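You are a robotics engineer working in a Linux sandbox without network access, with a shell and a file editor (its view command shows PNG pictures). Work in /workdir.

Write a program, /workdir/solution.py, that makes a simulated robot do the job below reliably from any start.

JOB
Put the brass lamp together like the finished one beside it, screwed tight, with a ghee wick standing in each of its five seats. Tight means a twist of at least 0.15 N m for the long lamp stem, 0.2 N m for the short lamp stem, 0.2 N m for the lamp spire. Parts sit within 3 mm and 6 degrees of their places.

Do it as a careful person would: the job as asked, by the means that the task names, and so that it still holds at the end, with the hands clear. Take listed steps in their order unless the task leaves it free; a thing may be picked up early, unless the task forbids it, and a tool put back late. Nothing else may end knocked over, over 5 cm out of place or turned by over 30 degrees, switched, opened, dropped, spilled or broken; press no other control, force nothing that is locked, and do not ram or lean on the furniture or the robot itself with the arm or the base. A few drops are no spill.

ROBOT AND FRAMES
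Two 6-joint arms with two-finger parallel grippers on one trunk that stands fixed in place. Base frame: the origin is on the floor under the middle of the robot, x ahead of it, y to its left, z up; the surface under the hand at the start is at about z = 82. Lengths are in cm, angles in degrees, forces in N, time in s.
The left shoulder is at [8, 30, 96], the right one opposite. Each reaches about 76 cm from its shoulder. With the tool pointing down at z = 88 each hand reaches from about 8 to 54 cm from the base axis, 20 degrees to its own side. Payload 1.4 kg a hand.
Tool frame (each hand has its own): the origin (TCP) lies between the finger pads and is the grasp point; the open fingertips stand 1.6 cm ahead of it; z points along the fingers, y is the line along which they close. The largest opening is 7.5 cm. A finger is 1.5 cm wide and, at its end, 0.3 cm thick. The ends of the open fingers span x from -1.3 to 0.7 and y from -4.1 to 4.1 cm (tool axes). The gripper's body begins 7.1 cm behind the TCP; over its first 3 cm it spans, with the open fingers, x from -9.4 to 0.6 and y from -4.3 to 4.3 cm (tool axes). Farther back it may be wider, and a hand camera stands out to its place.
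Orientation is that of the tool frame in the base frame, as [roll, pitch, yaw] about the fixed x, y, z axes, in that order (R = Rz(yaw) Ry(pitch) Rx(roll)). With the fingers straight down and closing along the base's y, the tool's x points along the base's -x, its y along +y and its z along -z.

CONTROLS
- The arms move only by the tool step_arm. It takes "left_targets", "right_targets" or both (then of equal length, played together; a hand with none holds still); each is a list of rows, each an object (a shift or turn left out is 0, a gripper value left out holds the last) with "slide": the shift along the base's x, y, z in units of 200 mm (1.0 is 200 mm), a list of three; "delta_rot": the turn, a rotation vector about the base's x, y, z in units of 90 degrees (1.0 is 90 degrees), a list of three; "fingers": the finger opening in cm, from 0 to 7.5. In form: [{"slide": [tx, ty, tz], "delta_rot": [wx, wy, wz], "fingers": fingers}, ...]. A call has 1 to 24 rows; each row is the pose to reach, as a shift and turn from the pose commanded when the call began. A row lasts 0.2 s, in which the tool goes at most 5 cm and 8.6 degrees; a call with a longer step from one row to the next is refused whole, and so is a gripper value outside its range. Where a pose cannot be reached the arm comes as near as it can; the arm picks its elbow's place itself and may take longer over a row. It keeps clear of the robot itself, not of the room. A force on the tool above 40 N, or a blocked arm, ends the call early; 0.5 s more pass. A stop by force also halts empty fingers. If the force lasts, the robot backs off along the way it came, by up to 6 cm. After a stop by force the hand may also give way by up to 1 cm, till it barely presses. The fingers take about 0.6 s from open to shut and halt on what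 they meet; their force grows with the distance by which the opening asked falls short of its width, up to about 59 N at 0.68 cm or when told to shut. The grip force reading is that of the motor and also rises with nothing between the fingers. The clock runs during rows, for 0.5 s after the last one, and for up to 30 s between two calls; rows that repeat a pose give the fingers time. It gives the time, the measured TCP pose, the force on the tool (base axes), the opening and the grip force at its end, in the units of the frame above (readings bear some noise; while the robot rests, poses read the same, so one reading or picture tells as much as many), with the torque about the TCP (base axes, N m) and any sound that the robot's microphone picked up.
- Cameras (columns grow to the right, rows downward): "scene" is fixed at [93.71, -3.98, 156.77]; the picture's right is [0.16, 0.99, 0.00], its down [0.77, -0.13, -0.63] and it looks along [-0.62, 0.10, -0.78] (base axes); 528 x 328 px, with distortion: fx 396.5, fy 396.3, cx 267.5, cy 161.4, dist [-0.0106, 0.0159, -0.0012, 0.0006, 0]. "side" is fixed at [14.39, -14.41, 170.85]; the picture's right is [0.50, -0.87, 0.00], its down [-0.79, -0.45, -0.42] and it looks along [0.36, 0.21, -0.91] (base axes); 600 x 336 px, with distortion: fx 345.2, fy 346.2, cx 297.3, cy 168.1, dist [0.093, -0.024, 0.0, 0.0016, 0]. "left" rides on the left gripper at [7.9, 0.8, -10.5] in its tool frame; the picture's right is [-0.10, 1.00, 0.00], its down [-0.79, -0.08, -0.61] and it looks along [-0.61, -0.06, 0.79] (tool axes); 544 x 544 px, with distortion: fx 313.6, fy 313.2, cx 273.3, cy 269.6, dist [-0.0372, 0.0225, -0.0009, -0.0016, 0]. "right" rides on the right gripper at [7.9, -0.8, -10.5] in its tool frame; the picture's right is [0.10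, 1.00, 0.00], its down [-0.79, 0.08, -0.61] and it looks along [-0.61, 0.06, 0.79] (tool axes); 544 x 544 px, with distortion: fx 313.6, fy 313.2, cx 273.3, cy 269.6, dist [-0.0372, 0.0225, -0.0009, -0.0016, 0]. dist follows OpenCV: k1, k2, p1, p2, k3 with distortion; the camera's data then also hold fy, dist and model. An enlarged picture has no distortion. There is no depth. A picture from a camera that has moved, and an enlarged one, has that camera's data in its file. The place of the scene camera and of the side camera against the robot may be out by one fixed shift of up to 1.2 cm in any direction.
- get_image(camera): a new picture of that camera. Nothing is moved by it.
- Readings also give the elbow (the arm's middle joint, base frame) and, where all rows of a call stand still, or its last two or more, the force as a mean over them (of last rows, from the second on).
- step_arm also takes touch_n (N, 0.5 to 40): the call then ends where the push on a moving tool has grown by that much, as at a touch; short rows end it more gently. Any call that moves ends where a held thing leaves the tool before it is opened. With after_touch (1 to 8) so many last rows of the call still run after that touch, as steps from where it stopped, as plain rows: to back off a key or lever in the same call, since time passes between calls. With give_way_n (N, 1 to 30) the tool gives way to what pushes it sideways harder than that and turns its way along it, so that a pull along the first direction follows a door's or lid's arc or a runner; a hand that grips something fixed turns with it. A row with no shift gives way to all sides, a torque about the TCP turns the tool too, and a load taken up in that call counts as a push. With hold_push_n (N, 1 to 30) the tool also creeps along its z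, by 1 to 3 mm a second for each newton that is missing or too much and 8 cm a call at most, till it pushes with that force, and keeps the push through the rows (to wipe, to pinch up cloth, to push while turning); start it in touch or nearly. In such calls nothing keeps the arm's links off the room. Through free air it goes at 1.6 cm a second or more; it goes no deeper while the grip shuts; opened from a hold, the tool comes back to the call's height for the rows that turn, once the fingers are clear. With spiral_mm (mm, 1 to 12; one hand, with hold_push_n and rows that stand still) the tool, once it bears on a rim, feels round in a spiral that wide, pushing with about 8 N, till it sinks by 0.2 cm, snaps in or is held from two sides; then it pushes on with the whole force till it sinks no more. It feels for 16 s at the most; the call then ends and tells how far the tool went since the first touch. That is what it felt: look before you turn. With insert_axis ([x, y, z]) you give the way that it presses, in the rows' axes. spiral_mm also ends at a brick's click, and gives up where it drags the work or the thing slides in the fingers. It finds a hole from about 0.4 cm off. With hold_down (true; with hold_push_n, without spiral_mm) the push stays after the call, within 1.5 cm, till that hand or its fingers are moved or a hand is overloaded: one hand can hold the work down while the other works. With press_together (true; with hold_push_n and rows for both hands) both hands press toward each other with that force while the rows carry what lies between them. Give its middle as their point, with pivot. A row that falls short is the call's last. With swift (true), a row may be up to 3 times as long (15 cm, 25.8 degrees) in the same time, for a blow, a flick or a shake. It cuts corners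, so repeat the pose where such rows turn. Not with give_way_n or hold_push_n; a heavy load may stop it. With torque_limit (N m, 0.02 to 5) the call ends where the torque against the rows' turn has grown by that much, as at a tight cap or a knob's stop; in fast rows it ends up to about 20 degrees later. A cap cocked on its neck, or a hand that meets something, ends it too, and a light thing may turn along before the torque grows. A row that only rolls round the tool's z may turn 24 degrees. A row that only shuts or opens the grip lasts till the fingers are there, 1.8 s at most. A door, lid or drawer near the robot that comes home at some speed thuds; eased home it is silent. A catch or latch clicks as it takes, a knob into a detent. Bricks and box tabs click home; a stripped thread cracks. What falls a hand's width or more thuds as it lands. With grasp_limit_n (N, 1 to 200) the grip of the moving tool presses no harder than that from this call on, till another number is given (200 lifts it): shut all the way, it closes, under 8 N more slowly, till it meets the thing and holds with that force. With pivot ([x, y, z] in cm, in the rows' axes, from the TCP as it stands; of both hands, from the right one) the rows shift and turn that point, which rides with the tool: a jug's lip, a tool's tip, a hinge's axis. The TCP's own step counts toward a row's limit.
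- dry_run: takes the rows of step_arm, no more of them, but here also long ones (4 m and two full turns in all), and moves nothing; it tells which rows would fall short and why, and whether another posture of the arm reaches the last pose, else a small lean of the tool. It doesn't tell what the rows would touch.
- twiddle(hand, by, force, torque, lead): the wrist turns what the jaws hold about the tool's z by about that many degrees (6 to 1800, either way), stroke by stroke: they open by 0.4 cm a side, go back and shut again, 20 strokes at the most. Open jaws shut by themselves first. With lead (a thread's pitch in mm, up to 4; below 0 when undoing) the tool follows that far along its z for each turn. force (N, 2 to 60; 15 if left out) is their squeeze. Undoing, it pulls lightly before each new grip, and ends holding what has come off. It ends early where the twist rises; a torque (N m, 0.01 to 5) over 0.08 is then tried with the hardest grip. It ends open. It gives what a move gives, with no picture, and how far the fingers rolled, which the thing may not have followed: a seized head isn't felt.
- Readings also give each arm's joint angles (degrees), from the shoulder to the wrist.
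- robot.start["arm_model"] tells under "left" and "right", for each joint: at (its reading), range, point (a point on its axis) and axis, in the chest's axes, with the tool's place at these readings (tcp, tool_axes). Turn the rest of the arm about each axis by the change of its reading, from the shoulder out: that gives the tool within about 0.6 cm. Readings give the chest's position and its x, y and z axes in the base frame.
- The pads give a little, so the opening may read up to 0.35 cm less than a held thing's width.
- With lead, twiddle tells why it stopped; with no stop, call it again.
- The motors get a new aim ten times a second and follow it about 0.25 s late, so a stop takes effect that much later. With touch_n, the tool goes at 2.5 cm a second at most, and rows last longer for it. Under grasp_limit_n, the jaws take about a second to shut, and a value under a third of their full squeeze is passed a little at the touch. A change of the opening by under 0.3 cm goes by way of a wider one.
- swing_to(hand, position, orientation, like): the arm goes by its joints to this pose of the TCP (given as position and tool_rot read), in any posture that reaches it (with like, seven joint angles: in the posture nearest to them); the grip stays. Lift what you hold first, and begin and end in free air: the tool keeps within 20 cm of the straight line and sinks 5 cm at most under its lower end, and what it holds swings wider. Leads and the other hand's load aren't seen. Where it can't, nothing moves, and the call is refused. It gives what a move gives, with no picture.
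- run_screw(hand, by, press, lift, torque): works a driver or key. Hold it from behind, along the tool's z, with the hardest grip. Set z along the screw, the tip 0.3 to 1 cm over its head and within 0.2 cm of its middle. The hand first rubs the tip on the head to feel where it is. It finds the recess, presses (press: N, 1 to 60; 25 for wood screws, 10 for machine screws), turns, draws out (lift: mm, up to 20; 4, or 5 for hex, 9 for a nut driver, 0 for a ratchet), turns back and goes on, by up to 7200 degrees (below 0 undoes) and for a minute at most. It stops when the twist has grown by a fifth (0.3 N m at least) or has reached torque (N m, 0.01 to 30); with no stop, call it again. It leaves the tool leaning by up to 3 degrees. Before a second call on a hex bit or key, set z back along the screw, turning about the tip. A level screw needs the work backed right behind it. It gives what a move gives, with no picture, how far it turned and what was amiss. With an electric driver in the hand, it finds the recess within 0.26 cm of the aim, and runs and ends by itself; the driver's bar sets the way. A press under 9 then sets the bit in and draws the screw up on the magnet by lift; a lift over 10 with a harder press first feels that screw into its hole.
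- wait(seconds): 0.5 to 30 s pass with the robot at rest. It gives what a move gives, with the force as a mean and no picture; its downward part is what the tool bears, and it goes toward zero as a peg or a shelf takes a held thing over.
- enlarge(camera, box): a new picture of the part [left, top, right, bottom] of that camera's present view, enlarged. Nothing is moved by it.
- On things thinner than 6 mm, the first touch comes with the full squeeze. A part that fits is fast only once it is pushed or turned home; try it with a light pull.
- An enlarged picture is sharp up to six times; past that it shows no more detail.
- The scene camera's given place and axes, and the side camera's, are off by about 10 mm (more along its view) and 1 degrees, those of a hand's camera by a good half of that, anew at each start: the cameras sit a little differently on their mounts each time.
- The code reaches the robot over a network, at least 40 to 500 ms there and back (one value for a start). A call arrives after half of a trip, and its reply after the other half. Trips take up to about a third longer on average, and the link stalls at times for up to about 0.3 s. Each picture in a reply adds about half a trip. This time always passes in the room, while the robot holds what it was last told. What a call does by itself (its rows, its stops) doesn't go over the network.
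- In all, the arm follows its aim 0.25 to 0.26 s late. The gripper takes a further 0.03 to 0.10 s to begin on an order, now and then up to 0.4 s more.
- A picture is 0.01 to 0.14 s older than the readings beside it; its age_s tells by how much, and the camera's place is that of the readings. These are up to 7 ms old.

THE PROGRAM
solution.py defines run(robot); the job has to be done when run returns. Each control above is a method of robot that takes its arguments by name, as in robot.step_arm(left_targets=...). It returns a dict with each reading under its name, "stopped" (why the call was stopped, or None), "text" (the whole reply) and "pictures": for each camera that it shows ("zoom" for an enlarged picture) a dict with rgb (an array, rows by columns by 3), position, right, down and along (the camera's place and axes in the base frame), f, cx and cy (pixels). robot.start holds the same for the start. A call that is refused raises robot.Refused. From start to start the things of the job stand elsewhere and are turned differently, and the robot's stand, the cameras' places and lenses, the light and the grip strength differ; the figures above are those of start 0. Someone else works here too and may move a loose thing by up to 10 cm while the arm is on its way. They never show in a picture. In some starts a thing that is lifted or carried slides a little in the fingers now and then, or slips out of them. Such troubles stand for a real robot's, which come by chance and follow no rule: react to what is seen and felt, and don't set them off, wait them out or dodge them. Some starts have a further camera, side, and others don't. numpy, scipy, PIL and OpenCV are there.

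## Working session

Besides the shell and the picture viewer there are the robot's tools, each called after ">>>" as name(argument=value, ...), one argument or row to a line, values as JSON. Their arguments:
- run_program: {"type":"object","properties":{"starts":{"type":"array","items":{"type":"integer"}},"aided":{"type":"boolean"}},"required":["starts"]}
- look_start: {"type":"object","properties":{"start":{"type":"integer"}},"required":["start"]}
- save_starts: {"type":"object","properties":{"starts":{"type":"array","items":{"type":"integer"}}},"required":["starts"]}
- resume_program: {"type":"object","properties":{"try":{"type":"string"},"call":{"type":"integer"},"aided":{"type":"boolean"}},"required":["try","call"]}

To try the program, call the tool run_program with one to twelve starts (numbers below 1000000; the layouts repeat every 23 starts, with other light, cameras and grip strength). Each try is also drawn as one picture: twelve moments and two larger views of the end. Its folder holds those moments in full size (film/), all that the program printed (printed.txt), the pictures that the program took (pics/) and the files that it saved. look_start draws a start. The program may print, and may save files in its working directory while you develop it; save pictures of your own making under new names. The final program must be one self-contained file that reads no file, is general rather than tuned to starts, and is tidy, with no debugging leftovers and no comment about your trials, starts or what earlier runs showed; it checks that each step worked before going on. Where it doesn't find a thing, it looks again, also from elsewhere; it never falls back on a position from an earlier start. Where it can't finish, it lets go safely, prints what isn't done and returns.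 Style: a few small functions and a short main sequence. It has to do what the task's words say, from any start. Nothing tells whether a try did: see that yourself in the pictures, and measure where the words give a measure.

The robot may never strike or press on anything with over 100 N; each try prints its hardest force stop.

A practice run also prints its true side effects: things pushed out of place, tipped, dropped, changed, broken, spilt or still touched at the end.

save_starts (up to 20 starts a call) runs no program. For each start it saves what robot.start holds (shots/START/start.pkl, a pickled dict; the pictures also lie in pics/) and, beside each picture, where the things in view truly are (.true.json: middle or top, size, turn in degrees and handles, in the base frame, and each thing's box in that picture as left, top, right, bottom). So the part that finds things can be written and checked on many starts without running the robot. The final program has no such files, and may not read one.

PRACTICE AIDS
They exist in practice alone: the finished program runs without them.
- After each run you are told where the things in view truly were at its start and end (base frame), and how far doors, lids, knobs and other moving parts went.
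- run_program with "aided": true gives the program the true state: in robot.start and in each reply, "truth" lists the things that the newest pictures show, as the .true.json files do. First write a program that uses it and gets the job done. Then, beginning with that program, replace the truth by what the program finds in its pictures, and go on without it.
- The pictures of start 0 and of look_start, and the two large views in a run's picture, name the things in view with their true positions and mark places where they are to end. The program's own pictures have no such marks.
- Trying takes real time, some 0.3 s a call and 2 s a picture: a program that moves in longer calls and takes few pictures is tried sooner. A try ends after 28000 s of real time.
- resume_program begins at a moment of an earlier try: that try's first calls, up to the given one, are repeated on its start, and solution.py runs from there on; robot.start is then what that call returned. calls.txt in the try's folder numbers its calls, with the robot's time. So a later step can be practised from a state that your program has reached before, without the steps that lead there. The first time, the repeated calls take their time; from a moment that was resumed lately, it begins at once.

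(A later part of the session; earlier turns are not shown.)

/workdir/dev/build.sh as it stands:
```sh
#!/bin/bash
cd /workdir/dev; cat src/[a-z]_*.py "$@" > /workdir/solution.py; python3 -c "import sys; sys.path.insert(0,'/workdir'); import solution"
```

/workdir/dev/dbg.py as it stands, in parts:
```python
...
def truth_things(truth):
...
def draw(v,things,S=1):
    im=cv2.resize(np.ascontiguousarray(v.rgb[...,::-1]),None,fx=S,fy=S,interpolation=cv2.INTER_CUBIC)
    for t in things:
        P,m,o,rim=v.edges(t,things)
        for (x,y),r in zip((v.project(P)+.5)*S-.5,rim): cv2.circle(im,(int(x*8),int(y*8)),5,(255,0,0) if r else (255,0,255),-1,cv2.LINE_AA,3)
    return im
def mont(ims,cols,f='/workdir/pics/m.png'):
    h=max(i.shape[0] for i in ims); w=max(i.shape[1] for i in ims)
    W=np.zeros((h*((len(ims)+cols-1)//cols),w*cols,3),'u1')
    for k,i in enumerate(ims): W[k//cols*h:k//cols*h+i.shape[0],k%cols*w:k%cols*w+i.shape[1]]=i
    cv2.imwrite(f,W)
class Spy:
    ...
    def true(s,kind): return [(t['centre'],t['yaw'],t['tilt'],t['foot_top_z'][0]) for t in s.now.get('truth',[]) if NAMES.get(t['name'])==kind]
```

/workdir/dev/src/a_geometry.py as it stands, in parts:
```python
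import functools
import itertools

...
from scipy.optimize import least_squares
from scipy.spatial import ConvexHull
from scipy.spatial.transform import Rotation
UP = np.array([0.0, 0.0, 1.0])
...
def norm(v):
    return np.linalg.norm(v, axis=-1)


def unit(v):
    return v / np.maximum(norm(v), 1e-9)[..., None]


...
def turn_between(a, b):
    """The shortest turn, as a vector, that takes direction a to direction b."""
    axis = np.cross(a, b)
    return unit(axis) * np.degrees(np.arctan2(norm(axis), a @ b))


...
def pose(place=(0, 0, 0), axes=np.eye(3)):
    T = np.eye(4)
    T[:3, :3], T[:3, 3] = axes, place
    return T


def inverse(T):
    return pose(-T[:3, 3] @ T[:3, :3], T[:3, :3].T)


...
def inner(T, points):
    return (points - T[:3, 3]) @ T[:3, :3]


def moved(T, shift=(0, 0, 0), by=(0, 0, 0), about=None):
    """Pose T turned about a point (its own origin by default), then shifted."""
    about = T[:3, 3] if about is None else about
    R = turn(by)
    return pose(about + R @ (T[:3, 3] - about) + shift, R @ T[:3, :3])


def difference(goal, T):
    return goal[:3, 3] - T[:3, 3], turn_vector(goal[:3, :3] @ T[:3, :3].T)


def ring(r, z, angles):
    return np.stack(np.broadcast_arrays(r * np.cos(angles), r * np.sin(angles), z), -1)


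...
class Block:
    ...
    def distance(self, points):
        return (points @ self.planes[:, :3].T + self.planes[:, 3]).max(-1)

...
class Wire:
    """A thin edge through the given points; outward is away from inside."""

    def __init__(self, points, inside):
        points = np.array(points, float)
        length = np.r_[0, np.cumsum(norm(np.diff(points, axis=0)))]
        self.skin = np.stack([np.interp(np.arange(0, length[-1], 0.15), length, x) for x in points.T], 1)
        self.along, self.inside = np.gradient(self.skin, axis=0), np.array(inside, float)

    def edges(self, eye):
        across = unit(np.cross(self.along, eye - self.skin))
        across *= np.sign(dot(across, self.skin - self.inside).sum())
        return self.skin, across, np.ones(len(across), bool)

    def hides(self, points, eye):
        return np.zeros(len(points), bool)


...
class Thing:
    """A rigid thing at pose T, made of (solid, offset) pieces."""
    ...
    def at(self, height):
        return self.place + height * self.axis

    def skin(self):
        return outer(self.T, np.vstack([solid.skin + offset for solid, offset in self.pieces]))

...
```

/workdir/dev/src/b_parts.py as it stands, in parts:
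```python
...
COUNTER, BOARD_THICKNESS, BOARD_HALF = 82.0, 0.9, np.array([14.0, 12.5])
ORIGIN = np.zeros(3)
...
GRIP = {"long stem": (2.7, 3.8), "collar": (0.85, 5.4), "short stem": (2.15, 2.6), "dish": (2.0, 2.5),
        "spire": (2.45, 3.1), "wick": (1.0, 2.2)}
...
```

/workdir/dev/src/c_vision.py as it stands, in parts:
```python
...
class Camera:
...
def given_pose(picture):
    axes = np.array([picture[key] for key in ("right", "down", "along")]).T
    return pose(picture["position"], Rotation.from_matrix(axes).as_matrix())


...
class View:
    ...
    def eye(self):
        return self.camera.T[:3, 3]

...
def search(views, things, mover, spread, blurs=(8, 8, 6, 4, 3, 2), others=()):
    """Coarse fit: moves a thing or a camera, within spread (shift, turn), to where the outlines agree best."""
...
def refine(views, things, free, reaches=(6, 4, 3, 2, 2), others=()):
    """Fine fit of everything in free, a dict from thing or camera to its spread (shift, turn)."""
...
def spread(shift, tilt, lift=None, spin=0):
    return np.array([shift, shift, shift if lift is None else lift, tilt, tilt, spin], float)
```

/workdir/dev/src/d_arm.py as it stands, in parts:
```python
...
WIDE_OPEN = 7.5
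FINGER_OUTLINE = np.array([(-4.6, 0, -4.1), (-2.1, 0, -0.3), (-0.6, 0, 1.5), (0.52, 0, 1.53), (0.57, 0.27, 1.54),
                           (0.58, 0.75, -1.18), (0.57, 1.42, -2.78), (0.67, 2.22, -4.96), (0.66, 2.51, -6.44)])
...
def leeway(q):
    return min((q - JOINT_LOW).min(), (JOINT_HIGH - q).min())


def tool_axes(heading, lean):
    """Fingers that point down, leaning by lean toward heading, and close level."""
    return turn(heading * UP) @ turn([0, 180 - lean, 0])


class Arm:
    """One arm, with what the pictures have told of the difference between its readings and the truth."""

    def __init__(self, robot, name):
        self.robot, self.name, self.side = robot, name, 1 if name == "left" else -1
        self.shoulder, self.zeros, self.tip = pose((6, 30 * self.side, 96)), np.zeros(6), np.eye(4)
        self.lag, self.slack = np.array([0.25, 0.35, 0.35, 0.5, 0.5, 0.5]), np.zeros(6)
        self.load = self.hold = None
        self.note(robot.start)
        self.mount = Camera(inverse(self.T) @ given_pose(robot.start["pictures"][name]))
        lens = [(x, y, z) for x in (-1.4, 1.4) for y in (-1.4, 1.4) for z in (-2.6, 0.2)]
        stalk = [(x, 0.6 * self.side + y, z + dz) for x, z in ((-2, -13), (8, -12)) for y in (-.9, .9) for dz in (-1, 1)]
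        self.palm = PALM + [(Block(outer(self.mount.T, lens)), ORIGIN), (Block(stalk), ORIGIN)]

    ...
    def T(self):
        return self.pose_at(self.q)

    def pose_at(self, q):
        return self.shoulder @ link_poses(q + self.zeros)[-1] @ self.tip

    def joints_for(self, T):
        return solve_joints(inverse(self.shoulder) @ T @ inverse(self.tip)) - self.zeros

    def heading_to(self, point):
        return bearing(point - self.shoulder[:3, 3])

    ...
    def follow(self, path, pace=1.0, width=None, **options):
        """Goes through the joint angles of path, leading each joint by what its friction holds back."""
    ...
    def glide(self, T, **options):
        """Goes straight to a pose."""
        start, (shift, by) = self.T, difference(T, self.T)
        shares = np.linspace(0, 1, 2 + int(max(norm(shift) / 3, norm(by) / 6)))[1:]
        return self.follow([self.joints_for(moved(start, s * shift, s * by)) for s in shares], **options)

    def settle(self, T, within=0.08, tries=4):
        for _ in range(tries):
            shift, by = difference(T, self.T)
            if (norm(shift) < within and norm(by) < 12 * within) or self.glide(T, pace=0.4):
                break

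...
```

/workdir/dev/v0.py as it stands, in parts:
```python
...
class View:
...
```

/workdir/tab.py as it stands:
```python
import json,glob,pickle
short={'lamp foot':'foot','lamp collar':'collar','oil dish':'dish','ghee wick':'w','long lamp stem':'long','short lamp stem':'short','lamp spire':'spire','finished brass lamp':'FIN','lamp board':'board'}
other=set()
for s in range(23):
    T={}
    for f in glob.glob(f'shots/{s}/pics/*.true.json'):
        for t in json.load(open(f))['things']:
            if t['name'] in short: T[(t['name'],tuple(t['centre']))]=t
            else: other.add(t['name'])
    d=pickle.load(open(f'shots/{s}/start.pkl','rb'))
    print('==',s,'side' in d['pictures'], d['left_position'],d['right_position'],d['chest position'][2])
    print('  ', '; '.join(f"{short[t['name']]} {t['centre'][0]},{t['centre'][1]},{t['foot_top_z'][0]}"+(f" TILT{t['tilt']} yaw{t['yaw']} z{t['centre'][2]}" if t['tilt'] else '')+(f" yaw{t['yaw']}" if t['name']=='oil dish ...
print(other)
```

```bash
cd /workdir; python3 tab.py; cat dev/reach.py; cd dev; ./build.sh dbg.py; python3 reach.py
```

```text
== 0 True [39.7, 29.95, 88.3] [39.51, -30.15, 88.41] 96.0
   foot 54.4,23.5,82.0; collar 52.5,-14.0,82.9; dish 55.9,-2.2,82.9 yaw-70.0; w 39.0,11.6,82.0; w 39.7,1.7,82.9; w 42.4,-3.1,82.9; w 42.6,-11.3,82.9; w 39.0,-18.2,82.9; long 60.1,-17.9,82.9; short 39.0,21.5,82.0; spire 34.6,1.9,82.0; FIN 53.3,43.1,82.0; board 51.5,-6.0,82.0
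== 1 True [39.57, 30.36, 88.95] [39.77, -30.3, 88.39] 96.0
   foot 43.1,27.1,82.0; collar 42.5,-9.0,82.9; dish 45.9,2.8,82.9 yaw-70.0; w 31.6,8.0,82.9; w 30.0,4.0,82.9; w 24.4,-0.9,80.7 TILT117 yaw-70.0 z82.8; w 32.2,-7.2,82.9; w 42.9,-17.5,82.0; long 51.5,-9.8,82.9; short 23.8,6.2,82.0; spire 29.2,16.9,82.0; FIN 41.7,50.0,82.0
== 2 True [39.57, 29.96, 88.57] [39.73, -30.06, 88.39] 95.99
   foot 35.3,20.4,82.0; collar 50.1,-13.1,82.9; dish 53.8,-1.4,82.9 yaw-72.0; w 38.2,5.3,82.9; w 38.0,0.3,82.9; w 37.9,-4.7,82.9; w 38.7,-10.8,82.9; w 52.1,-24.5,82.0; long 43.2,-17.1,82.9; short 43.8,-5.4,82.9; spire 44.1,3.1,82.9; FIN 44.2,44.6,82.0; board 49.4,-5.1,82.0
== 3 True [39.82, 29.71, 88.45] [39.65, -30.13, 88.39] 96.0
   foot 53.4,27.0,82.0; collar 52.5,-9.0,82.9; dish 58.2,5.8,82.9 yaw-9.0; w 41.1,11.3,82.9; w 40.0,4.0,82.9; w 44.4,2.2,82.9; w 34.1,-4.4,80.9 TILT117 yaw140.0 z82.8; w 46.2,-21.2,82.0; long 73.9,-6.3,80.4 TILT97 yaw44.0 z83.6; short 41.4,23.2,82.0; spire 39.2,16.5,82.0; FIN 54.7,50.0,82.0; board 51.5,-1.0,82.0
== 4 True [39.93, 29.99, 88.39] [39.8, -30.39, 88.35] 96.0
   foot 47.4,19.1,82.0; collar 47.5,-14.0,82.9; dish 50.9,-2.2,82.9 yaw-70.0; w 29.1,4.3,80.9 TILT117 yaw-24.0 z82.8; w 35.0,-1.0,82.9; w 31.2,-3.1,82.0; w 30.9,-11.8,81.8 TILT30 yaw70.0 z83.9; w 33.6,-17.9,82.9; long 56.5,-14.8,82.9; short 36.6,10.6,82.0; spire 41.0,2.0,82.9; FIN 51.0,45.3,82.0; board 46.5,-6.0,82.0
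== 5 True [50.01, 29.94, 87.21] [39.97, -30.07, 88.46] 96.0
   foot 53.6,20.7,82.0; collar 47.5,-14.0,82.9; dish 53.1,-0.8,82.9 yaw-86.0; w 31.4,10.0,82.0; w 39.0,10.1,82.0; w 30.7,-3.0,82.0; w 38.5,-11.1,82.9; w 41.0,-17.4,82.9; long 38.6,-4.0,82.9; short 33.7,24.6,82.0; spire 41.9,26.4,82.0; FIN 50.8,40.0,82.0; board 46.5,-6.0,82.0
== 6 True [39.79, 29.97, 88.37] [39.68, -30.38, 88.36] 95.99
   foot 52.6,18.3,82.0; collar 57.5,-14.0,82.9; dish 60.9,-2.2,82.9 yaw-70.0; w 42.6,23.6,82.0; w 41.8,18.3,82.0; w 45.0,-6.0,82.9; w 40.6,-9.7,82.0; w 45.0,-16.0,82.9; long 66.5,-14.8,82.9; short 38.4,-3.1,82.0; spire 46.0,12.7,81.0 TILT85 yaw6.0 z83.6; FIN 58.5,43.4,82.0; board 56.5,-6.0,82.0
== 7 True [39.78, 29.98, 88.37] [39.53, -30.3, 88.39] 96.0
   foot 57.1,17.0,82.0; collar 52.5,-14.0,82.9; dish 55.9,-2.2,82.9 yaw-70.0; w 40.0,10.2,82.0; w 40.0,-1.0,82.9; w 39.1,-7.0,82.9; w 39.0,-15.1,82.9; w 39.4,-22.8,82.0; long 40.6,4.4,82.9; short 46.0,-6.5,82.9; spire 37.7,22.4,82.0; FIN 57.4,33.8,82.0; board 51.5,-6.0,82.0
== 8 True [39.74, 29.96, 88.44] [39.77, -30.33, 88.41] 95.99
   foot 51.3,17.0,82.0; collar 52.5,-19.0,82.9; dish 55.9,-7.2,82.9 yaw-70.0; w 38.5,17.5,82.0; w 42.9,-0.9,82.9; w 34.1,-9.1,82.0; w 41.8,-14.8,82.9; w 45.1,-31.2,82.0; long 61.5,-19.8,82.9; short 46.0,-11.5,82.9; spire 35.9,-1.0,82.0; FIN 50.6,40.9,82.0; board 51.5,-11.0,82.0
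== 9 True [39.65, 30.05, 88.9] [39.79, -29.96, 88.4] 95.99
   foot 54.7,23.3,82.0; collar 52.5,-9.0,82.9; dish 55.9,2.8,82.9 yaw-70.0; w 40.9,19.4,82.0; w 34.9,6.0,81.9 TILT90 yaw91.0 z83.1; w 34.7,-0.8,82.0; w 41.0,-9.1,82.9; w 42.4,-16.9,80.7 TILT117 yaw-26.0 z82.8; long 61.5,-9.8,82.9; short 40.1,28.0,82.0; spire 42.5,7.9,82.9; FIN 49.5,43.2,82.0; board 51.5,-1.0,82.0
== 10 True [39.72, 30.31, 88.37] [39.24, -30.07, 88.43] 96.0
   foot 54.8,21.3,82.0; collar 51.4,-12.2,82.9; dish 52.2,2.0,82.9 yaw5.0; w 37.1,6.7,82.9; w 30.2,8.8,82.0; w 29.6,-7.5,82.0; w 39.6,-8.3,82.9; w 36.6,-23.4,82.0; long 60.4,-12.8,82.9; short 29.7,-14.8,82.0; spire 43.6,26.8,82.0; FIN 51.2,39.7,82.0; board 50.2,-4.2,82.0
== 11 True [30.59, 30.02, 88.35] [39.93, -30.11, 88.32] 96.0
   foot 56.4,14.1,82.0; collar 52.5,-19.0,82.9; dish 55.9,-7.2,82.9 yaw-70.0; w 40.5,17.4,82.0; w 43.0,1.3,82.9; w 43.1,-9.6,82.9; w 33.7,-16.6,82.0; w 40.0,-21.0,82.9; long 61.5,-19.8,82.9; short 46.1,21.0,82.0; spire 46.2,14.2,82.0; board 51.5,-11.0,82.0; FIN 53.9,33.3,82.0
== 12 True [39.86, 29.94, 88.41] [39.64, -30.0, 88.42] 96.0
   foot 46.8,23.8,82.0; collar 53.3,-8.1,82.9; dish 57.1,3.5,82.9 yaw-73.0; w 35.0,13.9,82.0; w 40.1,7.7,82.9; w 34.8,3.6,82.0; w 35.4,-8.2,80.9 TILT117 yaw-154.0 z82.8; w 38.5,-16.4,82.0; long 44.3,-23.0,80.4 TILT97 yaw-163.0 z83.6; short 37.0,21.8,82.0; spire 58.0,20.7,82.0; FIN 56.2,43.3,82.0; board 52.6,-0.1,82.0
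== 13 True [39.77, 29.69, 88.36] [39.61, -30.0, 88.39] 96.01
   foot 46.2,28.0,82.0; collar 47.5,-9.0,82.9; dish 50.9,2.8,82.9 yaw-70.0; w 30.5,16.4,82.0; w 33.1,7.6,82.9; w 29.3,-0.4,82.0; w 33.3,-7.3,82.9; w 36.8,-16.4,80.9 TILT117 yaw169.0 z82.8; long 56.5,-9.8,82.9; short 36.1,19.7,82.0; spire 36.4,13.9,82.0; FIN 51.7,50.1,82.0; board 46.5,-1.0,82.0
== 14 True [39.66, 29.88, 88.56] [39.8, -30.33, 88.39] 96.01
   foot 46.4,16.7,82.0; collar 53.9,-14.8,82.9; dish 63.6,2.5,82.9 yaw-97.0; w 42.7,5.4,82.9; w 41.0,-0.4,82.0; w 44.0,-4.7,82.9; w 40.4,-9.1,82.0; w 47.0,-25.7,82.0; long 48.2,3.4,82.9; short 60.7,17.4,82.0; spire 60.5,-10.2,82.9; FIN 58.9,35.7,82.0; board 56.5,-6.0,82.0
== 15 True [39.77, 30.02, 88.38] [39.75, -30.02, 88.39] 96.0
   foot 57.4,21.3,82.0; collar 52.5,-14.0,82.9; dish 54.5,0.5,82.9 yaw-75.0; w 36.2,8.9,82.0; w 40.0,-1.0,82.9; w 40.0,-6.0,82.9; w 38.1,-10.1,82.9; w 43.9,-23.2,82.0; long 61.5,-14.8,82.9; short 45.3,19.7,82.0; spire 34.5,1.7,82.0; FIN 48.9,42.0,82.0; board 51.5,-6.0,82.0
== 16 True [39.76, 29.78, 88.42] [39.61, -30.03, 88.41] 96.0
   foot 52.5,26.8,82.0; collar 51.3,-6.7,82.9; dish 56.4,8.0,82.9 yaw-2.0; w 37.5,7.5,82.9; w 35.2,0.8,82.0; w 39.0,1.6,82.9; w 40.3,-2.5,82.9; w 50.6,-12.8,81.8 TILT30 yaw-16.0 z83.9; long 62.4,-4.1,82.9; short 41.6,30.2,82.0; spire 36.4,17.9,82.0; FIN 53.3,47.2,82.0; board 50.5,1.3,82.0
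== 17 True [39.88, 29.92, 88.48] [39.85, -30.04, 88.42] 96.01
   foot 51.0,21.4,82.0; collar 52.5,-19.0,82.9; dish 59.6,-4.4,82.9 yaw-155.0; w 37.8,-3.3,82.9; w 35.3,-6.9,81.6 TILT90 yaw-77.0 z83.1; w 40.0,-11.0,82.9; w 40.0,-16.0,82.9; w 38.4,-29.0,82.0; long 46.1,-23.0,82.9; short 34.9,-16.5,82.0; spire 45.7,5.4,82.0; FIN 51.2,41.2,82.0; board 51.5,-11.0,82.0
== 18 True [39.86, 29.86, 88.43] [39.75, -30.33, 88.38] 96.0
   foot 54.4,22.2,82.0; collar 48.6,-12.9,82.9; dish 52.8,-1.4,82.9 yaw-74.0; w 32.3,6.6,82.0; w 30.3,-3.7,82.0; w 36.7,-4.1,82.9; w 29.3,-8.3,82.0; w 40.8,-23.1,82.0; long 54.4,-17.6,82.9; short 32.9,22.7,82.0; spire 41.0,-14.0,82.9; FIN 54.1,40.4,82.0; board 48.2,-4.9,82.0
== 19 True [39.72, 30.01, 88.4] [39.93, -30.17, 88.39] 96.0
   foot 47.4,36.9,82.0; collar 53.4,3.1,82.9; dish 57.4,14.7,82.9 yaw-73.0; w 35.2,27.0,82.0; w 39.8,22.0,82.9; w 33.8,8.2,82.0; w 35.9,2.7,82.0; w 41.2,-7.3,82.0; long 62.4,1.8,82.9; short 43.0,8.1,82.9; spire 47.8,19.5,82.9; board 52.9,11.2,82.0; FIN 56.1,55.9,82.0
== 20 True [30.54, 30.28, 88.42] [39.9, -30.33, 88.41] 96.0
   foot 53.3,29.6,82.0; collar 47.5,-4.0,82.9; dish 50.9,7.8,82.9 yaw-70.0; w 36.1,22.9,82.0; w 36.8,15.7,82.9; w 29.8,1.9,82.0; w 35.4,0.3,82.9; w 37.5,-12.5,82.0; long 37.4,-6.8,82.9; short 30.1,17.2,82.0; spire 39.1,34.3,82.0; board 46.5,4.0,82.0; FIN 48.7,55.6,82.0
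== 21 True [39.89, 29.74, 88.69] [39.24, -30.0, 88.38] 95.99
   foot 40.7,21.6,82.0; collar 47.5,-14.0,82.9; dish 55.3,0.3,82.9 yaw94.0; w 36.8,10.8,82.0; w 38.5,2.2,82.9; w 35.0,-6.0,82.9; w 38.1,-13.6,82.9; w 30.6,-24.4,82.0; long 59.1,-14.1,82.9; short 41.0,-6.5,82.9; spire 33.1,4.2,82.9; FIN 49.5,39.3,82.0; board 46.5,-6.0,82.0
== 22 True [38.81, 22.01, 88.47] [39.9, -29.92, 88.4] 96.01
   foot 50.7,15.3,82.0; collar 47.5,-19.0,82.9; dish 53.9,-3.2,82.9 yaw-174.0; w 35.0,-1.0,82.9; w 33.9,-4.8,82.9; w 29.6,-11.1,80.7 TILT117 yaw-111.0 z82.8; w 41.8,-17.7,82.9; w 50.5,-35.4,82.0; long 55.8,-17.3,82.9; short 28.9,13.7,82.0; spire 36.7,12.4,82.0; FIN 45.6,36.6,82.0; board 46.5,-11.0,82.0
{'ginger root', 'left burner knob', 'garlic bulb', 'lighter button', 'milk pan', 'onion'}
from lib0 import *
for z in (84,90,96,100,104,108):
    print('z',z)
    for lean in (-40,-20,0,20,30,40,50,60,75,90):
        o=[]
        for r in (25,30,35,40,45,50,55,60,65,70):
            ok=[az for az in range(-180,180,5) if ik('left',np.array([6+r,30,z]),grip_rot(az,lean))[1]>4]
            a=np.abs(ok)
            o.append(f'{r}:{a.min()}-{a.max()}'.ljust(11) if ok else f'{r}:-'.ljust(11))
        print('  lean',str(lean).rjust(3),''.join(o))
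z 84
  lean -40 25:15-140  30:50-135  35:65-130  40:75-125  45:85-125  50:95-120  55:105-120 60:120-120 65:-       70:-       
  lean -20 25:0-130   30:0-130   35:0-125   40:45-125  45:70-120  50:90-120  55:110-120 60:-       65:-       70:-       
  lean   0 25:0-120   30:0-120   35:0-120   40:0-115   45:0-115   50:70-115  55:-       60:-       65:-       70:-       
  lean  20 25:0-105   30:0-105   35:0-110   40:0-110   45:0-110   50:0-100   55:0-40    60:-       65:-       70:-       
  lean  30 25:0-100   30:0-100   35:0-100   40:0-105   45:0-105   50:0-90    55:0-65    60:0-20    65:-       70:-       
  lean  40 25:0-90    30:0-95    35:0-95    40:0-95    45:0-95    50:0-85    55:0-70    60:0-50    65:-       70:-       
  lean  50 25:10-80   30:0-85    35:0-90    40:0-90    45:0-90    50:0-85    55:0-75    60:0-60    65:0-35    70:-       
  lean  60 25:35-70   30:10-75   35:0-80    40:0-85    45:0-85    50:0-80    55:0-75    60:0-60    65:0-50    70:0-25    
  lean  75 25:45-60   30:35-65   35:20-70   40:0-70    45:0-75    50:0-75    55:0-70    60:0-65    65:0-60    70:0-40    
  lean  90 25:-       30:-       35:-       40:-       45:60-60   50:45-60   55:15-65   60:0-65    65:0-65    70:0-45    
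z 90
  lean -40 25:55-140  30:65-135  35:75-130  40:85-125  45:90-125  50:100-120 55:110-120 60:-       65:-       70:-       
  lean -20 25:0-130   30:0-130   35:45-125  40:65-125  45:85-120  50:100-120 55:115-120 60:-       65:-       70:-       
  lean   0 25:0-120   30:0-120   35:0-120   40:0-115   45:30-115  50:110-115 55:-       60:-       65:-       70:-       
  lean  20 25:0-105   30:0-105   35:0-110   40:0-110   45:0-105   50:0-75    55:-       60:-       65:-       70:-       
  lean  30 25:0-100   30:0-100   35:0-100   40:0-105   45:0-95    50:0-80    55:0-55    60:-       65:-       70:-       
  lean  40 25:0-90    30:0-95    35:0-95    40:0-95    45:0-90    50:0-80    55:0-65    60:0-40    65:-       70:-       
  lean  50 25:0-80    30:0-85    35:0-90    40:0-90    45:0-85    50:0-80    55:0-70    60:0-55    65:0-30    70:-       
  lean  60 25:0-70    30:0-75    35:0-80    40:0-85    45:0-80    50:0-75    55:0-70    60:0-60    65:0-45    70:0-20    
  lean  75 25:40-60   30:30-65   35:0-70    40:0-70    45:0-75    50:0-75    55:0-70    60:0-65    65:0-55    70:0-40    
  lean  90 25:-       30:-       35:-       40:55-55   45:35-60   50:0-60    55:0-65    60:0-65    65:0-65    70:0-50    
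z 96
  lean -40 25:80-140  30:85-135  35:90-130  40:95-125  45:100-125 50:105-120 55:115-120 60:-       65:-       70:-       
  lean -20 25:50-130  30:60-130  35:75-125  40:85-125  45:100-120 50:110-120 55:-       60:-       65:-       70:-       
  lean   0 25:0-120   30:0-120   35:0-120   40:40-115  45:115-115 50:-       55:-       60:-       65:-       70:-       
  lean  20 25:0-105   30:0-105   35:0-110   40:0-95    45:0-75    50:0-45    55:-       60:-       65:-       70:-       
  lean  30 25:0-100   30:0-100   35:0-95    40:0-90    45:0-80    50:0-65    55:0-30    60:-       65:-       70:-       
  lean  40 25:0-90    30:0-90    35:0-90    40:0-85    45:0-80    50:0-70    55:0-55    60:0-20    65:-       70:-       
  lean  50 25:0-80    30:0-85    35:0-85    40:0-80    45:0-80    50:0-70    55:0-60    60:0-45    65:0-15    70:-       
  lean  60 25:0-70    30:0-75    35:0-80    40:0-80    45:0-75    50:0-75    55:0-65    60:0-55    65:0-40    70:-       
  lean  75 25:0-60    30:0-65    35:0-70    40:0-70    45:0-70    50:0-70    55:0-70    60:0-65    65:0-55    70:0-35    
  lean  90 25:-       30:35-50   35:10-55   40:0-55    45:0-60    50:0-60    55:0-65    60:0-65    65:0-65    70:0-50    
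z 100
  lean -40 25:95-140  30:95-135  35:100-130 40:100-125 45:105-125 50:110-120 55:120-120 60:-       65:-       70:-       
  lean -20 25:85-130  30:85-130  35:95-125  40:100-125 45:110-120 50:-       55:-       60:-       65:-       70:-       
  lean   0 25:0-120   30:0-120   35:75-120  40:-       45:-       50:-       55:-       60:-       65:-       70:-       
  lean  20 25:0-90    30:0-90    35:0-85    40:0-75    45:0-55    50:-       55:-       60:-       65:-       70:-       
  lean  30 25:0-85    30:0-85    35:0-80    40:0-75    45:0-65    50:0-50    55:-       60:-       65:-       70:-       
  lean  40 25:0-80    30:0-80    35:0-80    40:0-75    45:0-70    50:0-60    55:0-40    60:-       65:-       70:-       
  lean  50 25:0-75    30:0-75    35:0-75    40:0-75    45:0-70    50:0-65    55:0-55    60:0-35    65:-       70:-       
  lean  60 25:0-65    30:0-70    35:0-75    40:0-75    45:0-70    50:0-70    55:0-60    60:0-50    65:0-30    70:-       
  lean  75 25:0-60    30:0-65    35:0-70    40:0-70    45:0-70    50:0-70    55:0-65    60:0-60    65:0-50    70:0-30    
  lean  90 25:40-40   30:20-50   35:0-55    40:0-55    45:0-60    50:0-60    55:0-65    60:0-65    65:0-65    70:0-45    
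z 104
  lean -40 25:115-140 30:110-135 35:105-130 40:110-125 45:110-125 50:115-120 55:-       60:-       65:-       70:-       
  lean -20 25:115-130 30:110-130 35:110-125 40:115-125 45:-       50:-       55:-       60:-       65:-       70:-       
  lean   0 25:-       30:-       35:-       40:-       45:-       50:-       55:-       60:-       65:-       70:-       
  lean  20 25:0-65    30:0-65    35:0-60    40:0-50    45:0-10    50:-       55:-       60:-       65:-       70:-       
  lean  30 25:0-70    30:0-70    35:0-70    40:0-65    45:0-50    50:0-30    55:-       60:-       65:-       70:-       
  lean  40 25:0-65    30:0-70    35:0-70    40:0-70    45:0-60    50:0-50    55:0-25    60:-       65:-       70:-       
  lean  50 25:0-65    30:0-70    35:0-70    40:0-70    45:0-65    50:0-60    55:0-45    60:0-20    65:-       70:-       
  lean  60 25:0-60    30:0-65    35:0-70    40:0-70    45:0-70    50:0-65    55:0-55    60:0-45    65:0-20    70:-       
  lean  75 25:0-55    30:0-60    35:0-65    40:0-70    45:0-70    50:0-70    55:0-65    60:0-60    65:0-45    70:0-25    
  lean  90 25:0-40    30:0-50    35:0-55    40:0-55    45:0-60    50:0-60    55:0-65    60:0-65    65:0-60    70:0-45    
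z 108
  lean -40 25:130-140 30:120-135 35:115-130 40:115-125 45:120-125 50:-       55:-       60:-       65:-       70:-       
  lean -20 25:-       30:-       35:-       40:-       45:-       50:-       55:-       60:-       65:-       70:-       
  lean   0 25:-       30:-       35:-       40:-       45:-       50:-       55:-       60:-       65:-       70:-       
  lean  20 25:0-35    30:0-35    35:0-30    40:-       45:-       50:-       55:-       60:-       65:-       70:-       
  lean  30 25:0-50    30:0-55    35:0-55    40:0-45    45:0-30    50:-       55:-       60:-       65:-       70:-       
  lean  40 25:0-55    30:0-60    35:0-60    40:0-60    45:0-50    50:0-35    55:-       60:-       65:-       70:-       
  lean  50 25:0-55    30:0-60    35:0-65    40:0-65    45:0-60    50:0-50    55:0-35    60:-       65:-       70:-       
  lean  60 25:0-55    30:0-60    35:0-65    40:0-65    45:0-65    50:0-60    55:0-50    60:0-35    65:-       70:-       
  lean  75 25:0-50    30:0-60    35:0-65    40:0-65    45:0-65    50:0-65    55:0-60    60:0-55    65:0-40    70:0-10    
  lean  90 25:0-40    30:0-50    35:0-55    40:0-55    45:0-60    50:0-60    55:0-65    60:0-65    65:0-55    70:0-40    
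```

View /workdir/start0/pics/000_scene.png

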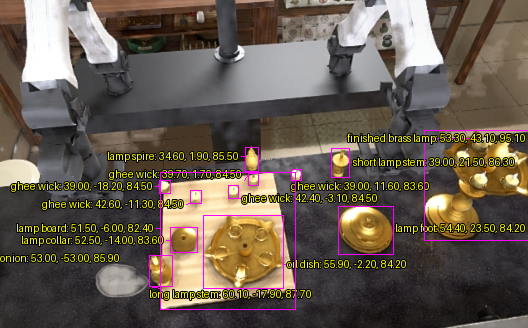

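```bash
cd /workdir/dev; rm -f poses.pkl poses2.pkl; cat t6.py | head -70; python3 - <<'E'
import re
p='src/a_geometry.py'; s=open(p).read()
s=s.replace('''    """A thin edge through the given points; outward is away from inside."""

    def __init__(self, points, inside):''','''    """A thin edge through the given points; outward is away from inside, which is yellower if golden."""

    def __init__(self, points, inside, golden=True):''')
s=s.replace("self.along, self.inside = np.gradient(self.skin, axis=0), np.array(inside, float)","self.along, self.inside, self.golden = np.gradient(self.skin, axis=0), np.array(inside, float), golden")
s=s.replace("return self.skin, across, np.ones(len(across), bool)","return self.skin, across, np.full(len(across), self.golden)")
s=s.replace("import functools\n","import copy\nimport functools\n").replace("import ConvexHull","import ConvexHull, cKDTree")
open(p,'w').write(s)
p='src/d_arm.py'; s=open(p).read()
s=s.replace("np.array([0.25, 0.35, 0.35, 0.5, 0.5, 0.5])","np.array([0.16, 0.48, 0.5, 0.45, 0.32, 0.28])")
open(p,'w').write(s)
E
cat > src/e_scene.py <<'E'


# ---------------------------------------------------------------- the scene: looking and moving in it

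class Trouble(Exception):
    """A step did not work."""


class Scene:
    def __init__(self, robot):
        self.robot, self.things, self.board = robot, [], None
        self.left, self.right = self.arms = Arm(robot, "left"), Arm(robot, "right")
        self.lenses = {name: picture for name, picture in robot.start["pictures"].items() if name in ("scene", "side")}
        self.cameras = {name: Camera(given_pose(picture)) for name, picture in self.lenses.items()}

    def all(self, kind):
        return [thing for thing in self.things if thing.kind == kind]

    def without(self, *things):
        return [thing for thing in self.things if thing not in things]

    def board_distance(self, points):
        """How far outside the board's edge the points lie; negative over the board."""
        return (abs(inner(self.board.T, points)[..., :2]) - BOARD_HALF).max(-1)

    def ground(self, points, margin=0.0):
        return COUNTER + BOARD_THICKNESS * (self.board_distance(points) < margin)

    def links(self):
        return self.left.links() + self.right.links()

    def hand_view(self, arm):
        picture = self.robot.get_image(camera=arm.name)["pictures"][arm.name]
        return View(picture, Camera(arm.T @ arm.mount.T), self.links())

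    def zoomed(self, name, frame):
        picture = self.robot.enlarge(camera=name, box=[int(edge) for edge in frame])["pictures"]["zoom"]
        return View(picture, self.cameras[name], self.links())

    def close_ups(self, point, radius):
        """Enlarged views of a point from the fixed cameras that have it in their picture."""
        views = []
        for name, lens in self.lenses.items():
            x, y, depth = inner(self.cameras[name].T, point)
            size = np.array(lens["rgb"].shape[1::-1])
            pixel = np.array([lens["cx"], lens["cy"]]) + lens["f"] * np.array([x, y]) / depth
            half = size * np.clip(lens["f"] * radius / depth / size[1], 1 / 12, 0.5)
            if (abs(pixel - size / 2) < size / 2 + 0.5 * half).all():
                middle = np.clip(pixel, half, size - half)
                views.append(self.zoomed(name, np.r_[middle - half, middle + half]))
        return views


class Room:
    """What an arm must keep clear of: the counter, the other arm and all things but those left out."""

    def __init__(self, scene, arm, *left_out):
        self.scene, self.arm = scene, arm
        other = scene.right if arm is scene.left else scene.left
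        self.points = np.vstack([thing.skin() for thing in scene.without(arm.load, *left_out) + other.links()])
        self.tree = cKDTree(self.points)

    def gaps(self, q, width=None):
        """How far the arm and its load are from the things, and the hand from the counter."""
        links = self.arm.links(q, width)
        gap = 6.0
        for link in links:
            near = inner(link.T, self.points[norm(self.points - link.place) < (17 if link.kind == "finger" else 33)])
            gap = min(gap, *(solid.distance(near).min(initial=gap) for solid, _ in link.pieces))
        if self.arm.load:
            load = Thing(self.arm.load.kind, self.arm.pose_at(q) @ self.arm.hold)
            gap = min(gap, self.tree.query(load.skin(), distance_upper_bound=6)[0].min() - 0.3)
        corners = np.vstack([link.skin() for link in links[:3]])
        return gap, (corners[:, 2] - self.scene.ground(corners, 0.2)).min()


def travel(scene, arm, T, width=None):
    """Takes the hand to a pose by the shortest way round the things that is clear."""
    room, ends = Room(scene, arm), (arm.T, T)
    width = arm.width if width is None and not arm.load else width

    def stations(end):
        back = unit((arm.shoulder - end)[:3, 3] * [1, 1, 0])
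        poses = [moved(end, rise * UP + draw * back) for rise in (0, 5, 11, 17) for draw in (0, 7, 15, 24)]
        return [tuple(q) for i, q in enumerate(map(arm.joints_for, poses)) if i == 0 or leeway(q) > 2]

    @functools.cache
    def gap(q):
        return min(room.gaps(np.array(q), width))

    @functools.cache
    def is_clear(a, b):
        need = min(1.8, gap(first[0]) - 0.3 if a == first[0] else 9, gap(last[0]) - 0.3 if b == last[0] else 9)
        return all(gap(tuple(q)) >= need for q in np.linspace(a, b, 3 + int(abs(np.subtract(a, b)).max() / 3))[::-1])

    first, last = map(stations, ends)
    ways = [list(dict.fromkeys([first[0], a, b, last[0]])) for a in first for b in last]
    for way in sorted(ways, key=lambda way: norm(np.diff(way, axis=0)).sum()):
        if leeway(np.array(last[0])) > 0 and all(itertools.starmap(is_clear, itertools.pairwise(way))):
            if stopped := arm.follow(np.array(way[1:] or way), width=width):
                raise Trouble(f"the {arm.name} arm was stopped: {stopped}")
            return
    raise Trouble(f"the {arm.name} arm has no clear way")


def reach_pose(arm, direction, distance, height, heading, lean):
    place = arm.shoulder[:3, 3] * [1, 1, 0] + ring(distance, height, np.radians(direction))
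    return pose(place, tool_axes(direction + heading, lean))


def park(scene, arm):
    travel(scene, arm, reach_pose(arm, 15 * arm.side, 18, 101, 0, 10))


def calibrate(scene, arm):
    """Looks at the things from several poses to learn where the hand and its camera truly are."""
    marks, views, joints = scene.things + [scene.board], [], []
    middle = arm.heading_to(np.mean([thing.place for thing in marks], 0))
    for swing, *stance in ((0, 26, 100, 0, 5), (-22, 28, 99, 45, 30), (0, 30, 97, 0, 40), (14, 24, 100, -40, 25)):
        stance[2] *= arm.side
        try:
            travel(scene, arm, reach_pose(arm, middle + arm.side * swing, *stance), width=WIDE_OPEN - 1.5 * len(views))
        except Trouble:
            continue
        view = scene.hand_view(arm)
        search([view], marks, view.camera, spread(0.5, 3, spin=3), others=marks)
        refine([view], marks, {view.camera: spread(0.5, 1, spin=1)})
        views.append((view, arm.width))
        joints.append(arm.q)
    fit_mount(arm, views)
    sights = [(q, view.camera.T @ inverse(arm.mount.T)) for q, (view, _) in zip(joints, views)]
    return arm.calibrate(sights), views
E
```

```text
from v0 import *
def tool(now,h): return pose(now[h+'_position'],Rotation.from_euler('xyz',now[h+'_tool_rot'],degrees=True).as_matrix())
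views=[]
for run in ('006_start0','006_start13'):
    L=pickle.load(open(f'../runs/{run}/log.pkl','rb')); cams={}
    for e in L['log']:
        if e['tag'] in('finger','other','pose'):
            h=e['cam']; v=View(e['pic'],cams.get(h))
            if h not in cams: v.camera.T=inverse(tool(e['now'],h))@v.camera.T; cams[h]=v.camera; v.camera.n=(run,h)
            v.w=e['now'][h+'_width']; v.tag=e['tag']; views.append(v)
for s in range(1,23):
    d=pickle.load(open(f'../shots/{s}/start.pkl','rb'))
    for h in('left','right'):
        v=View(d['pictures'][h]); v.camera.T=inverse(tool(d,h))@v.camera.T; v.camera.n=(s,h); v.w=7.5; v.tag='start'; views.append(v)

F0=np.array([(-4.5,0,-4.2),(-2.3,0,-1.6),(-0.25,0,1.5),(0.55,0,1.55),(0.55,.3,1.55),(0.6,1.0,-0.8),(0.6,1.45,-2.7),(0.6,2.3,-4.8),(0.6,2.7,-6.4)])
F=F0.copy()
class Fing:
    kind='f'
    def __init__(s,w): s.w=w; s.T=np.eye(4)
    def edges(s,eye):
        n=np.ceil(norm(np.diff(F0,axis=0))/.12).astype(int); b=np.repeat(np.arange(len(n)),n); sh=np.concatenate([(np.arange(k)+.5)/k for k in n])
        out=[]
        for sg in(1,-1):
            G=(F+[0,s.w/2,0])*[1,sg,1]; P=G[b]+sh[:,None]*(G[b+1]-G[b]); m=unit(np.cross(G[b+1]-G[b],eye-P))*sg
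            out.append((P,m,b,sh,np.full(len(b),sg)))
        P,m,s.b,s.sh,s.sg=(np.concatenate(x) for x in zip(*out))
        return P,m,np.zeros(len(P),bool)
    def hides(s,P,eye): return np.zeros(len(P),bool)
for v in views: v.tone[...,1]=50
cams={}
for v in views: cams.setdefault(v.camera,[]).append(v)
rng=np.random.default_rng(0)
for c,vs in cams.items():
    sg=1 if c.n[1]=='left' else -1; c.T[:3,3]=[7.9,.78*sg,-10.5]
    c.T0=c.T.copy(); mu=np.zeros(6); sig=np.array([.4,.4,.4,.4,.4,.4]); C=np.diag(sig**2)
    for bl in (8,6,5,4,3,2,1.5):
        X=rng.multivariate_normal(mu,C,1500); R=turn(X[:,3:])@c.T0[:3,:3]; sc=0
        for u in vs[-3:]:
            P,m,_=Fing(u.w).edges(c.T[:3,3]); n=unit(u.project(P+.01*m)-u.project(P)); W=np.c_[n[:,0]**2-n[:,1]**2,2*n[:,0]*n[:,1],0*n]
            q=(P[None]-(c.T0[:3,3]+X[:,:3])[:,None])@R; sc=sc+dot(u.look(field(u,bl),u.c+u.f*q[...,:2]/q[...,2:]),W).mean(1); u.F={}
        top=X[np.argsort(-sc)[:40]]; mu=top[:5].mean(0); C=np.cov(top.T)*1.2+np.diag((sig*.02)**2); c.T=moved(c.T0,mu[:3],mu[3:])
    c.sc=sc.max()/len(vs[-3:])
print(np.array([c.sc for c in cams]))
cams={c:v for c,v in cams.items() if c.sc>.3}
keys=list(cams); n=6*len(keys)+F.size; sF=np.full(F.shape,.3); sF[:4,1]=1e-4; sF[3:,0]=.05; sF[3:5,2]=.05
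sig=np.r_[np.tile([.35]*6,len(keys)),sF.ravel()]
for w in (8,6,5,4,3,3,2,2,2):
    x=np.r_[np.concatenate([np.r_[difference(c.T,c.T0)] for c in keys]),(F-F0).ravel()]
    H=np.diag(sig**-2.); g=-x/sig**2; tot=[]
    for i,c in enumerate(keys):
        for v in cams[c]:
            f=Fing(v.w); P,m,rim=f.edges(c.T[:3,3]); off,wt,scale=v.offsets(P,m,rim,w); wt=wt/(1+(off/(.35*w))**2); tot.append(wt); wt=wt/w**2
            A=np.zeros((len(P),len(F),3)); k=np.arange(len(P)); mm=m*np.c_[k*0+1,f.sg,k*0+1]; A[k,f.b]+=mm*(1-f.sh[:,None]); A[k,f.b+1]+=mm*f.sh[:,None]
            J=np.c_[-m,-np.radians(np.cross(P-c.T[:3,3],m)),A.reshape(len(P),-1)]*scale[:,None]; cols=[*range(6*i,6*i+6),*range(n-F.size,n)]
            H[np.ix_(cols,cols)]+=J.T@(J*wt[:,None]); g[cols]+=J.T@(off*wt)
    st=np.linalg.solve(H,g); F+=st[-F.size:].reshape(-1,3)
    for c,d in zip(keys,st[:-F.size].reshape(-1,6)): c.T=moved(c.T,d[:3],d[3:])
print(np.concatenate(tot).mean()); print(F)
X=np.array([np.r_[difference(c.T,c.T0)] for c in keys]); print(X.mean(0),X.std(0)); print([(c.n,x) for c,x in zip(keys[:4],X)])
mont([draw(v,[Fing(v.w)])[190:470] for v in [v for v in views if v.tag in('finger',)][1:8:2]+views[-2:]],3)
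```

```bash
cd /workdir/dev; python3 - <<'E'
p='src/e_scene.py'; s=open(p).read()
i=s.index('def calibrate(scene, arm)')
s=s[:i]+'''def fit_mount(arm, views):
    """Finds the hand camera's place on the gripper from where its pictures show the fingers."""
    outlines = [(FINGER_OUTLINE + (0, arm.width / 2, 0)) * (1, side, 1) for side in (1, -1)]
    fingers = [Thing("fingers", np.eye(4), [(Wire(outline, ORIGIN, golden=False), ORIGIN) for outline in outlines])]
    views = [copy.copy(view) for view in views]
    for view in views:
        view.camera, view.links = arm.mount, []
    search(views, fingers, arm.mount, spread(0.4, 0.4, spin=0.4), blurs=(8, 6, 5, 4, 3, 2, 1.5))
    refine(views, fingers, {arm.mount: spread(0.2, 0.2, spin=0.2)}, reaches=(4, 3, 2, 2))


def calibrate(scene, arm):
    """Looks at the things from several poses to learn where the hand and its camera truly are."""
    marks, views, joints = scene.things + [scene.board], [], []
    middle = arm.heading_to(np.mean([thing.place for thing in marks], 0))
    for swing, distance, height, heading, lean in ((0, 26, 100, 0, 5), (-22, 28, 99, 45, 30), (0, 30, 97, 0, 40),
                                                   (14, 24, 100, -40, 25)):
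        try:
            travel(scene, arm, reach_pose(arm, middle + arm.side * swing, distance, height, arm.side * heading, lean), 5.5)
        except Trouble:
            continue
        view = scene.hand_view(arm)
        search([view], marks, view.camera, spread(0.5, 3, spin=3), others=marks)
        refine([view], marks, {view.camera: spread(0.5, 1, spin=1)})
        views.append(view)
        joints.append(arm.q)
    fit_mount(arm, views)
    return arm.calibrate([(q, view.camera.T @ inverse(arm.mount.T)) for q, view in zip(joints, views)]), views


def look(scene, arm, free=None, views=()):
    """Takes a picture from the hand, and corrects the hand's pose and those of the free things by it."""
    view = scene.hand_view(arm)
    marks = [thing for thing in scene.things + [scene.board] if thing is not arm.load or thing in (free or {})]
    refine([view, *views], marks, {view.camera: spread(0.15, 0.4, spin=0.4), **(free or {})}, others=scene.things)
    arm.tip = arm.tip @ inverse(arm.T) @ view.camera.T @ inverse(arm.mount.T)
    if arm.load:
        arm.hold = inverse(arm.T) @ arm.load.T
    return view
'''
open(p,'w').write(s)
E
cat > exp2.py <<'E'

def setup(robot):
    scene=Scene(robot); th=truth_things(robot.start['truth'])
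    scene.things=[t for t in th if t.kind!='board']; scene.board=[t for t in th if t.kind=='board'][0]
    for a in scene.arms:
        a.glide(moved(a.T,[0,0,7])); park(scene,a)
    return scene
def tr(robot,*kinds): return ' | '.join(f'{k} {robot.true(k)}' for k in kinds)
def run(robot):
    robot=Spy(robot); scene=setup(robot); a=scene.left; ims=[]
    t0=time.time(); err,views=calibrate(scene,a); print('calib',err,a.zeros,a.shoulder[:3,3],a.mount.T[:3,3],time.time()-t0)
    ims+=[draw(v,scene.things+[scene.board]) for v in views]
    part=scene.all('long stem')[0]; foot=scene.all('foot')[0]
    room=Room(scene,a,part); h,w=GRIP[part.kind]
    best=max(((min(room.gaps(a.joints_for(T),6.5))-abs(dh)*.005,i,T) for i,dh in enumerate(range(-60,61,15)) for T in [pose(part.at(h),tool_axes(a.heading_to(part.place)+dh,40))] if leeway(a.joints_for(T))>4))
    print(best[:2]); G=best[2]
    travel(scene,a,moved(G,-4.5*G[:3,2]),6.5)
    v=look(scene,a,{part:spread(.3,0,0)}); ims.append(draw(v,scene.things+[scene.board])); print('part',part.place,'tip',difference(a.tip,np.eye(4)))
    G[:3,3]=part.at(h); a.settle(G); print('at',difference(G,a.T))
    f0=a.force
    a.fingers(0); print('grip',a.width,robot.now['left_grasp_force'],tr(robot,'long stem'))
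    a.load,a.hold=part,inverse(a.T)@part.T
    a.glide(moved(a.T,5*UP)); print('lifted',a.force-f0,tr(robot,'long stem'),part.place)
    goal=pose(foot.at(4.4+.6+h),tool_axes(a.heading_to(foot.place)+55,40))
    travel(scene,a,moved(goal,1.5*UP)); a.settle(goal)
    for k in range(2):
        vs=scene.close_ups(foot.at(7),7)
        v=look(scene,a,{part:spread(.2,2),**{u.camera:spread(1,1) for u in vs}},[])
        print('held',part.place,part.tilt,tr(robot,'long stem','foot'))
        goal=moved(a.T,foot.at(4.8)-part.place,turn_between(part.axis,UP),part.place); a.settle(goal)
    ims.append(draw(v,scene.things+[scene.board])); mont(ims,3,'m.png')
    print('aligned',part.place,part.tilt,tr(robot,'long stem','foot'),'call',robot.n)
    pickle.dump(dict(zeros=a.zeros,shoulder=a.shoulder,tip=a.tip,mount=a.mount.T,hold=a.hold,slack=a.slack),open('state.pkl','wb'))
    for k in range(9):
        goal=moved(goal,-.2*UP); a.glide(goal,pace=.3); print(' down',goal[2,3]-h,part.place,a.force,a.moment,tr(robot,'long stem'))
        if a.force[2]>7: break
    a.fingers(5); a.load=None; print('released',tr(robot,'long stem'),'call',robot.n)
    v=scene.hand_view(a)
    for s in range(6):
        z=robot.true('long stem')[0][3]
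        G=pose([*foot.place[:2],z+h],tool_axes(a.heading_to(foot.place)+55,40)); a.glide(G); a.settle(G)
        a.fingers(0); print('grip',a.width,a.force,a.moment,tr(robot,'long stem'))
        a.glide(moved(G,-.15*UP,-110*UP),torque_limit=.5); print('turned',robot.now['time'],a.force,a.moment,tr(robot,'long stem','foot'))
        a.fingers(5); print('open',tr(robot,'long stem'))
    v=scene.hand_view(a)
E
./build.sh dbg.py exp2.py
```

```text
(no output)
```

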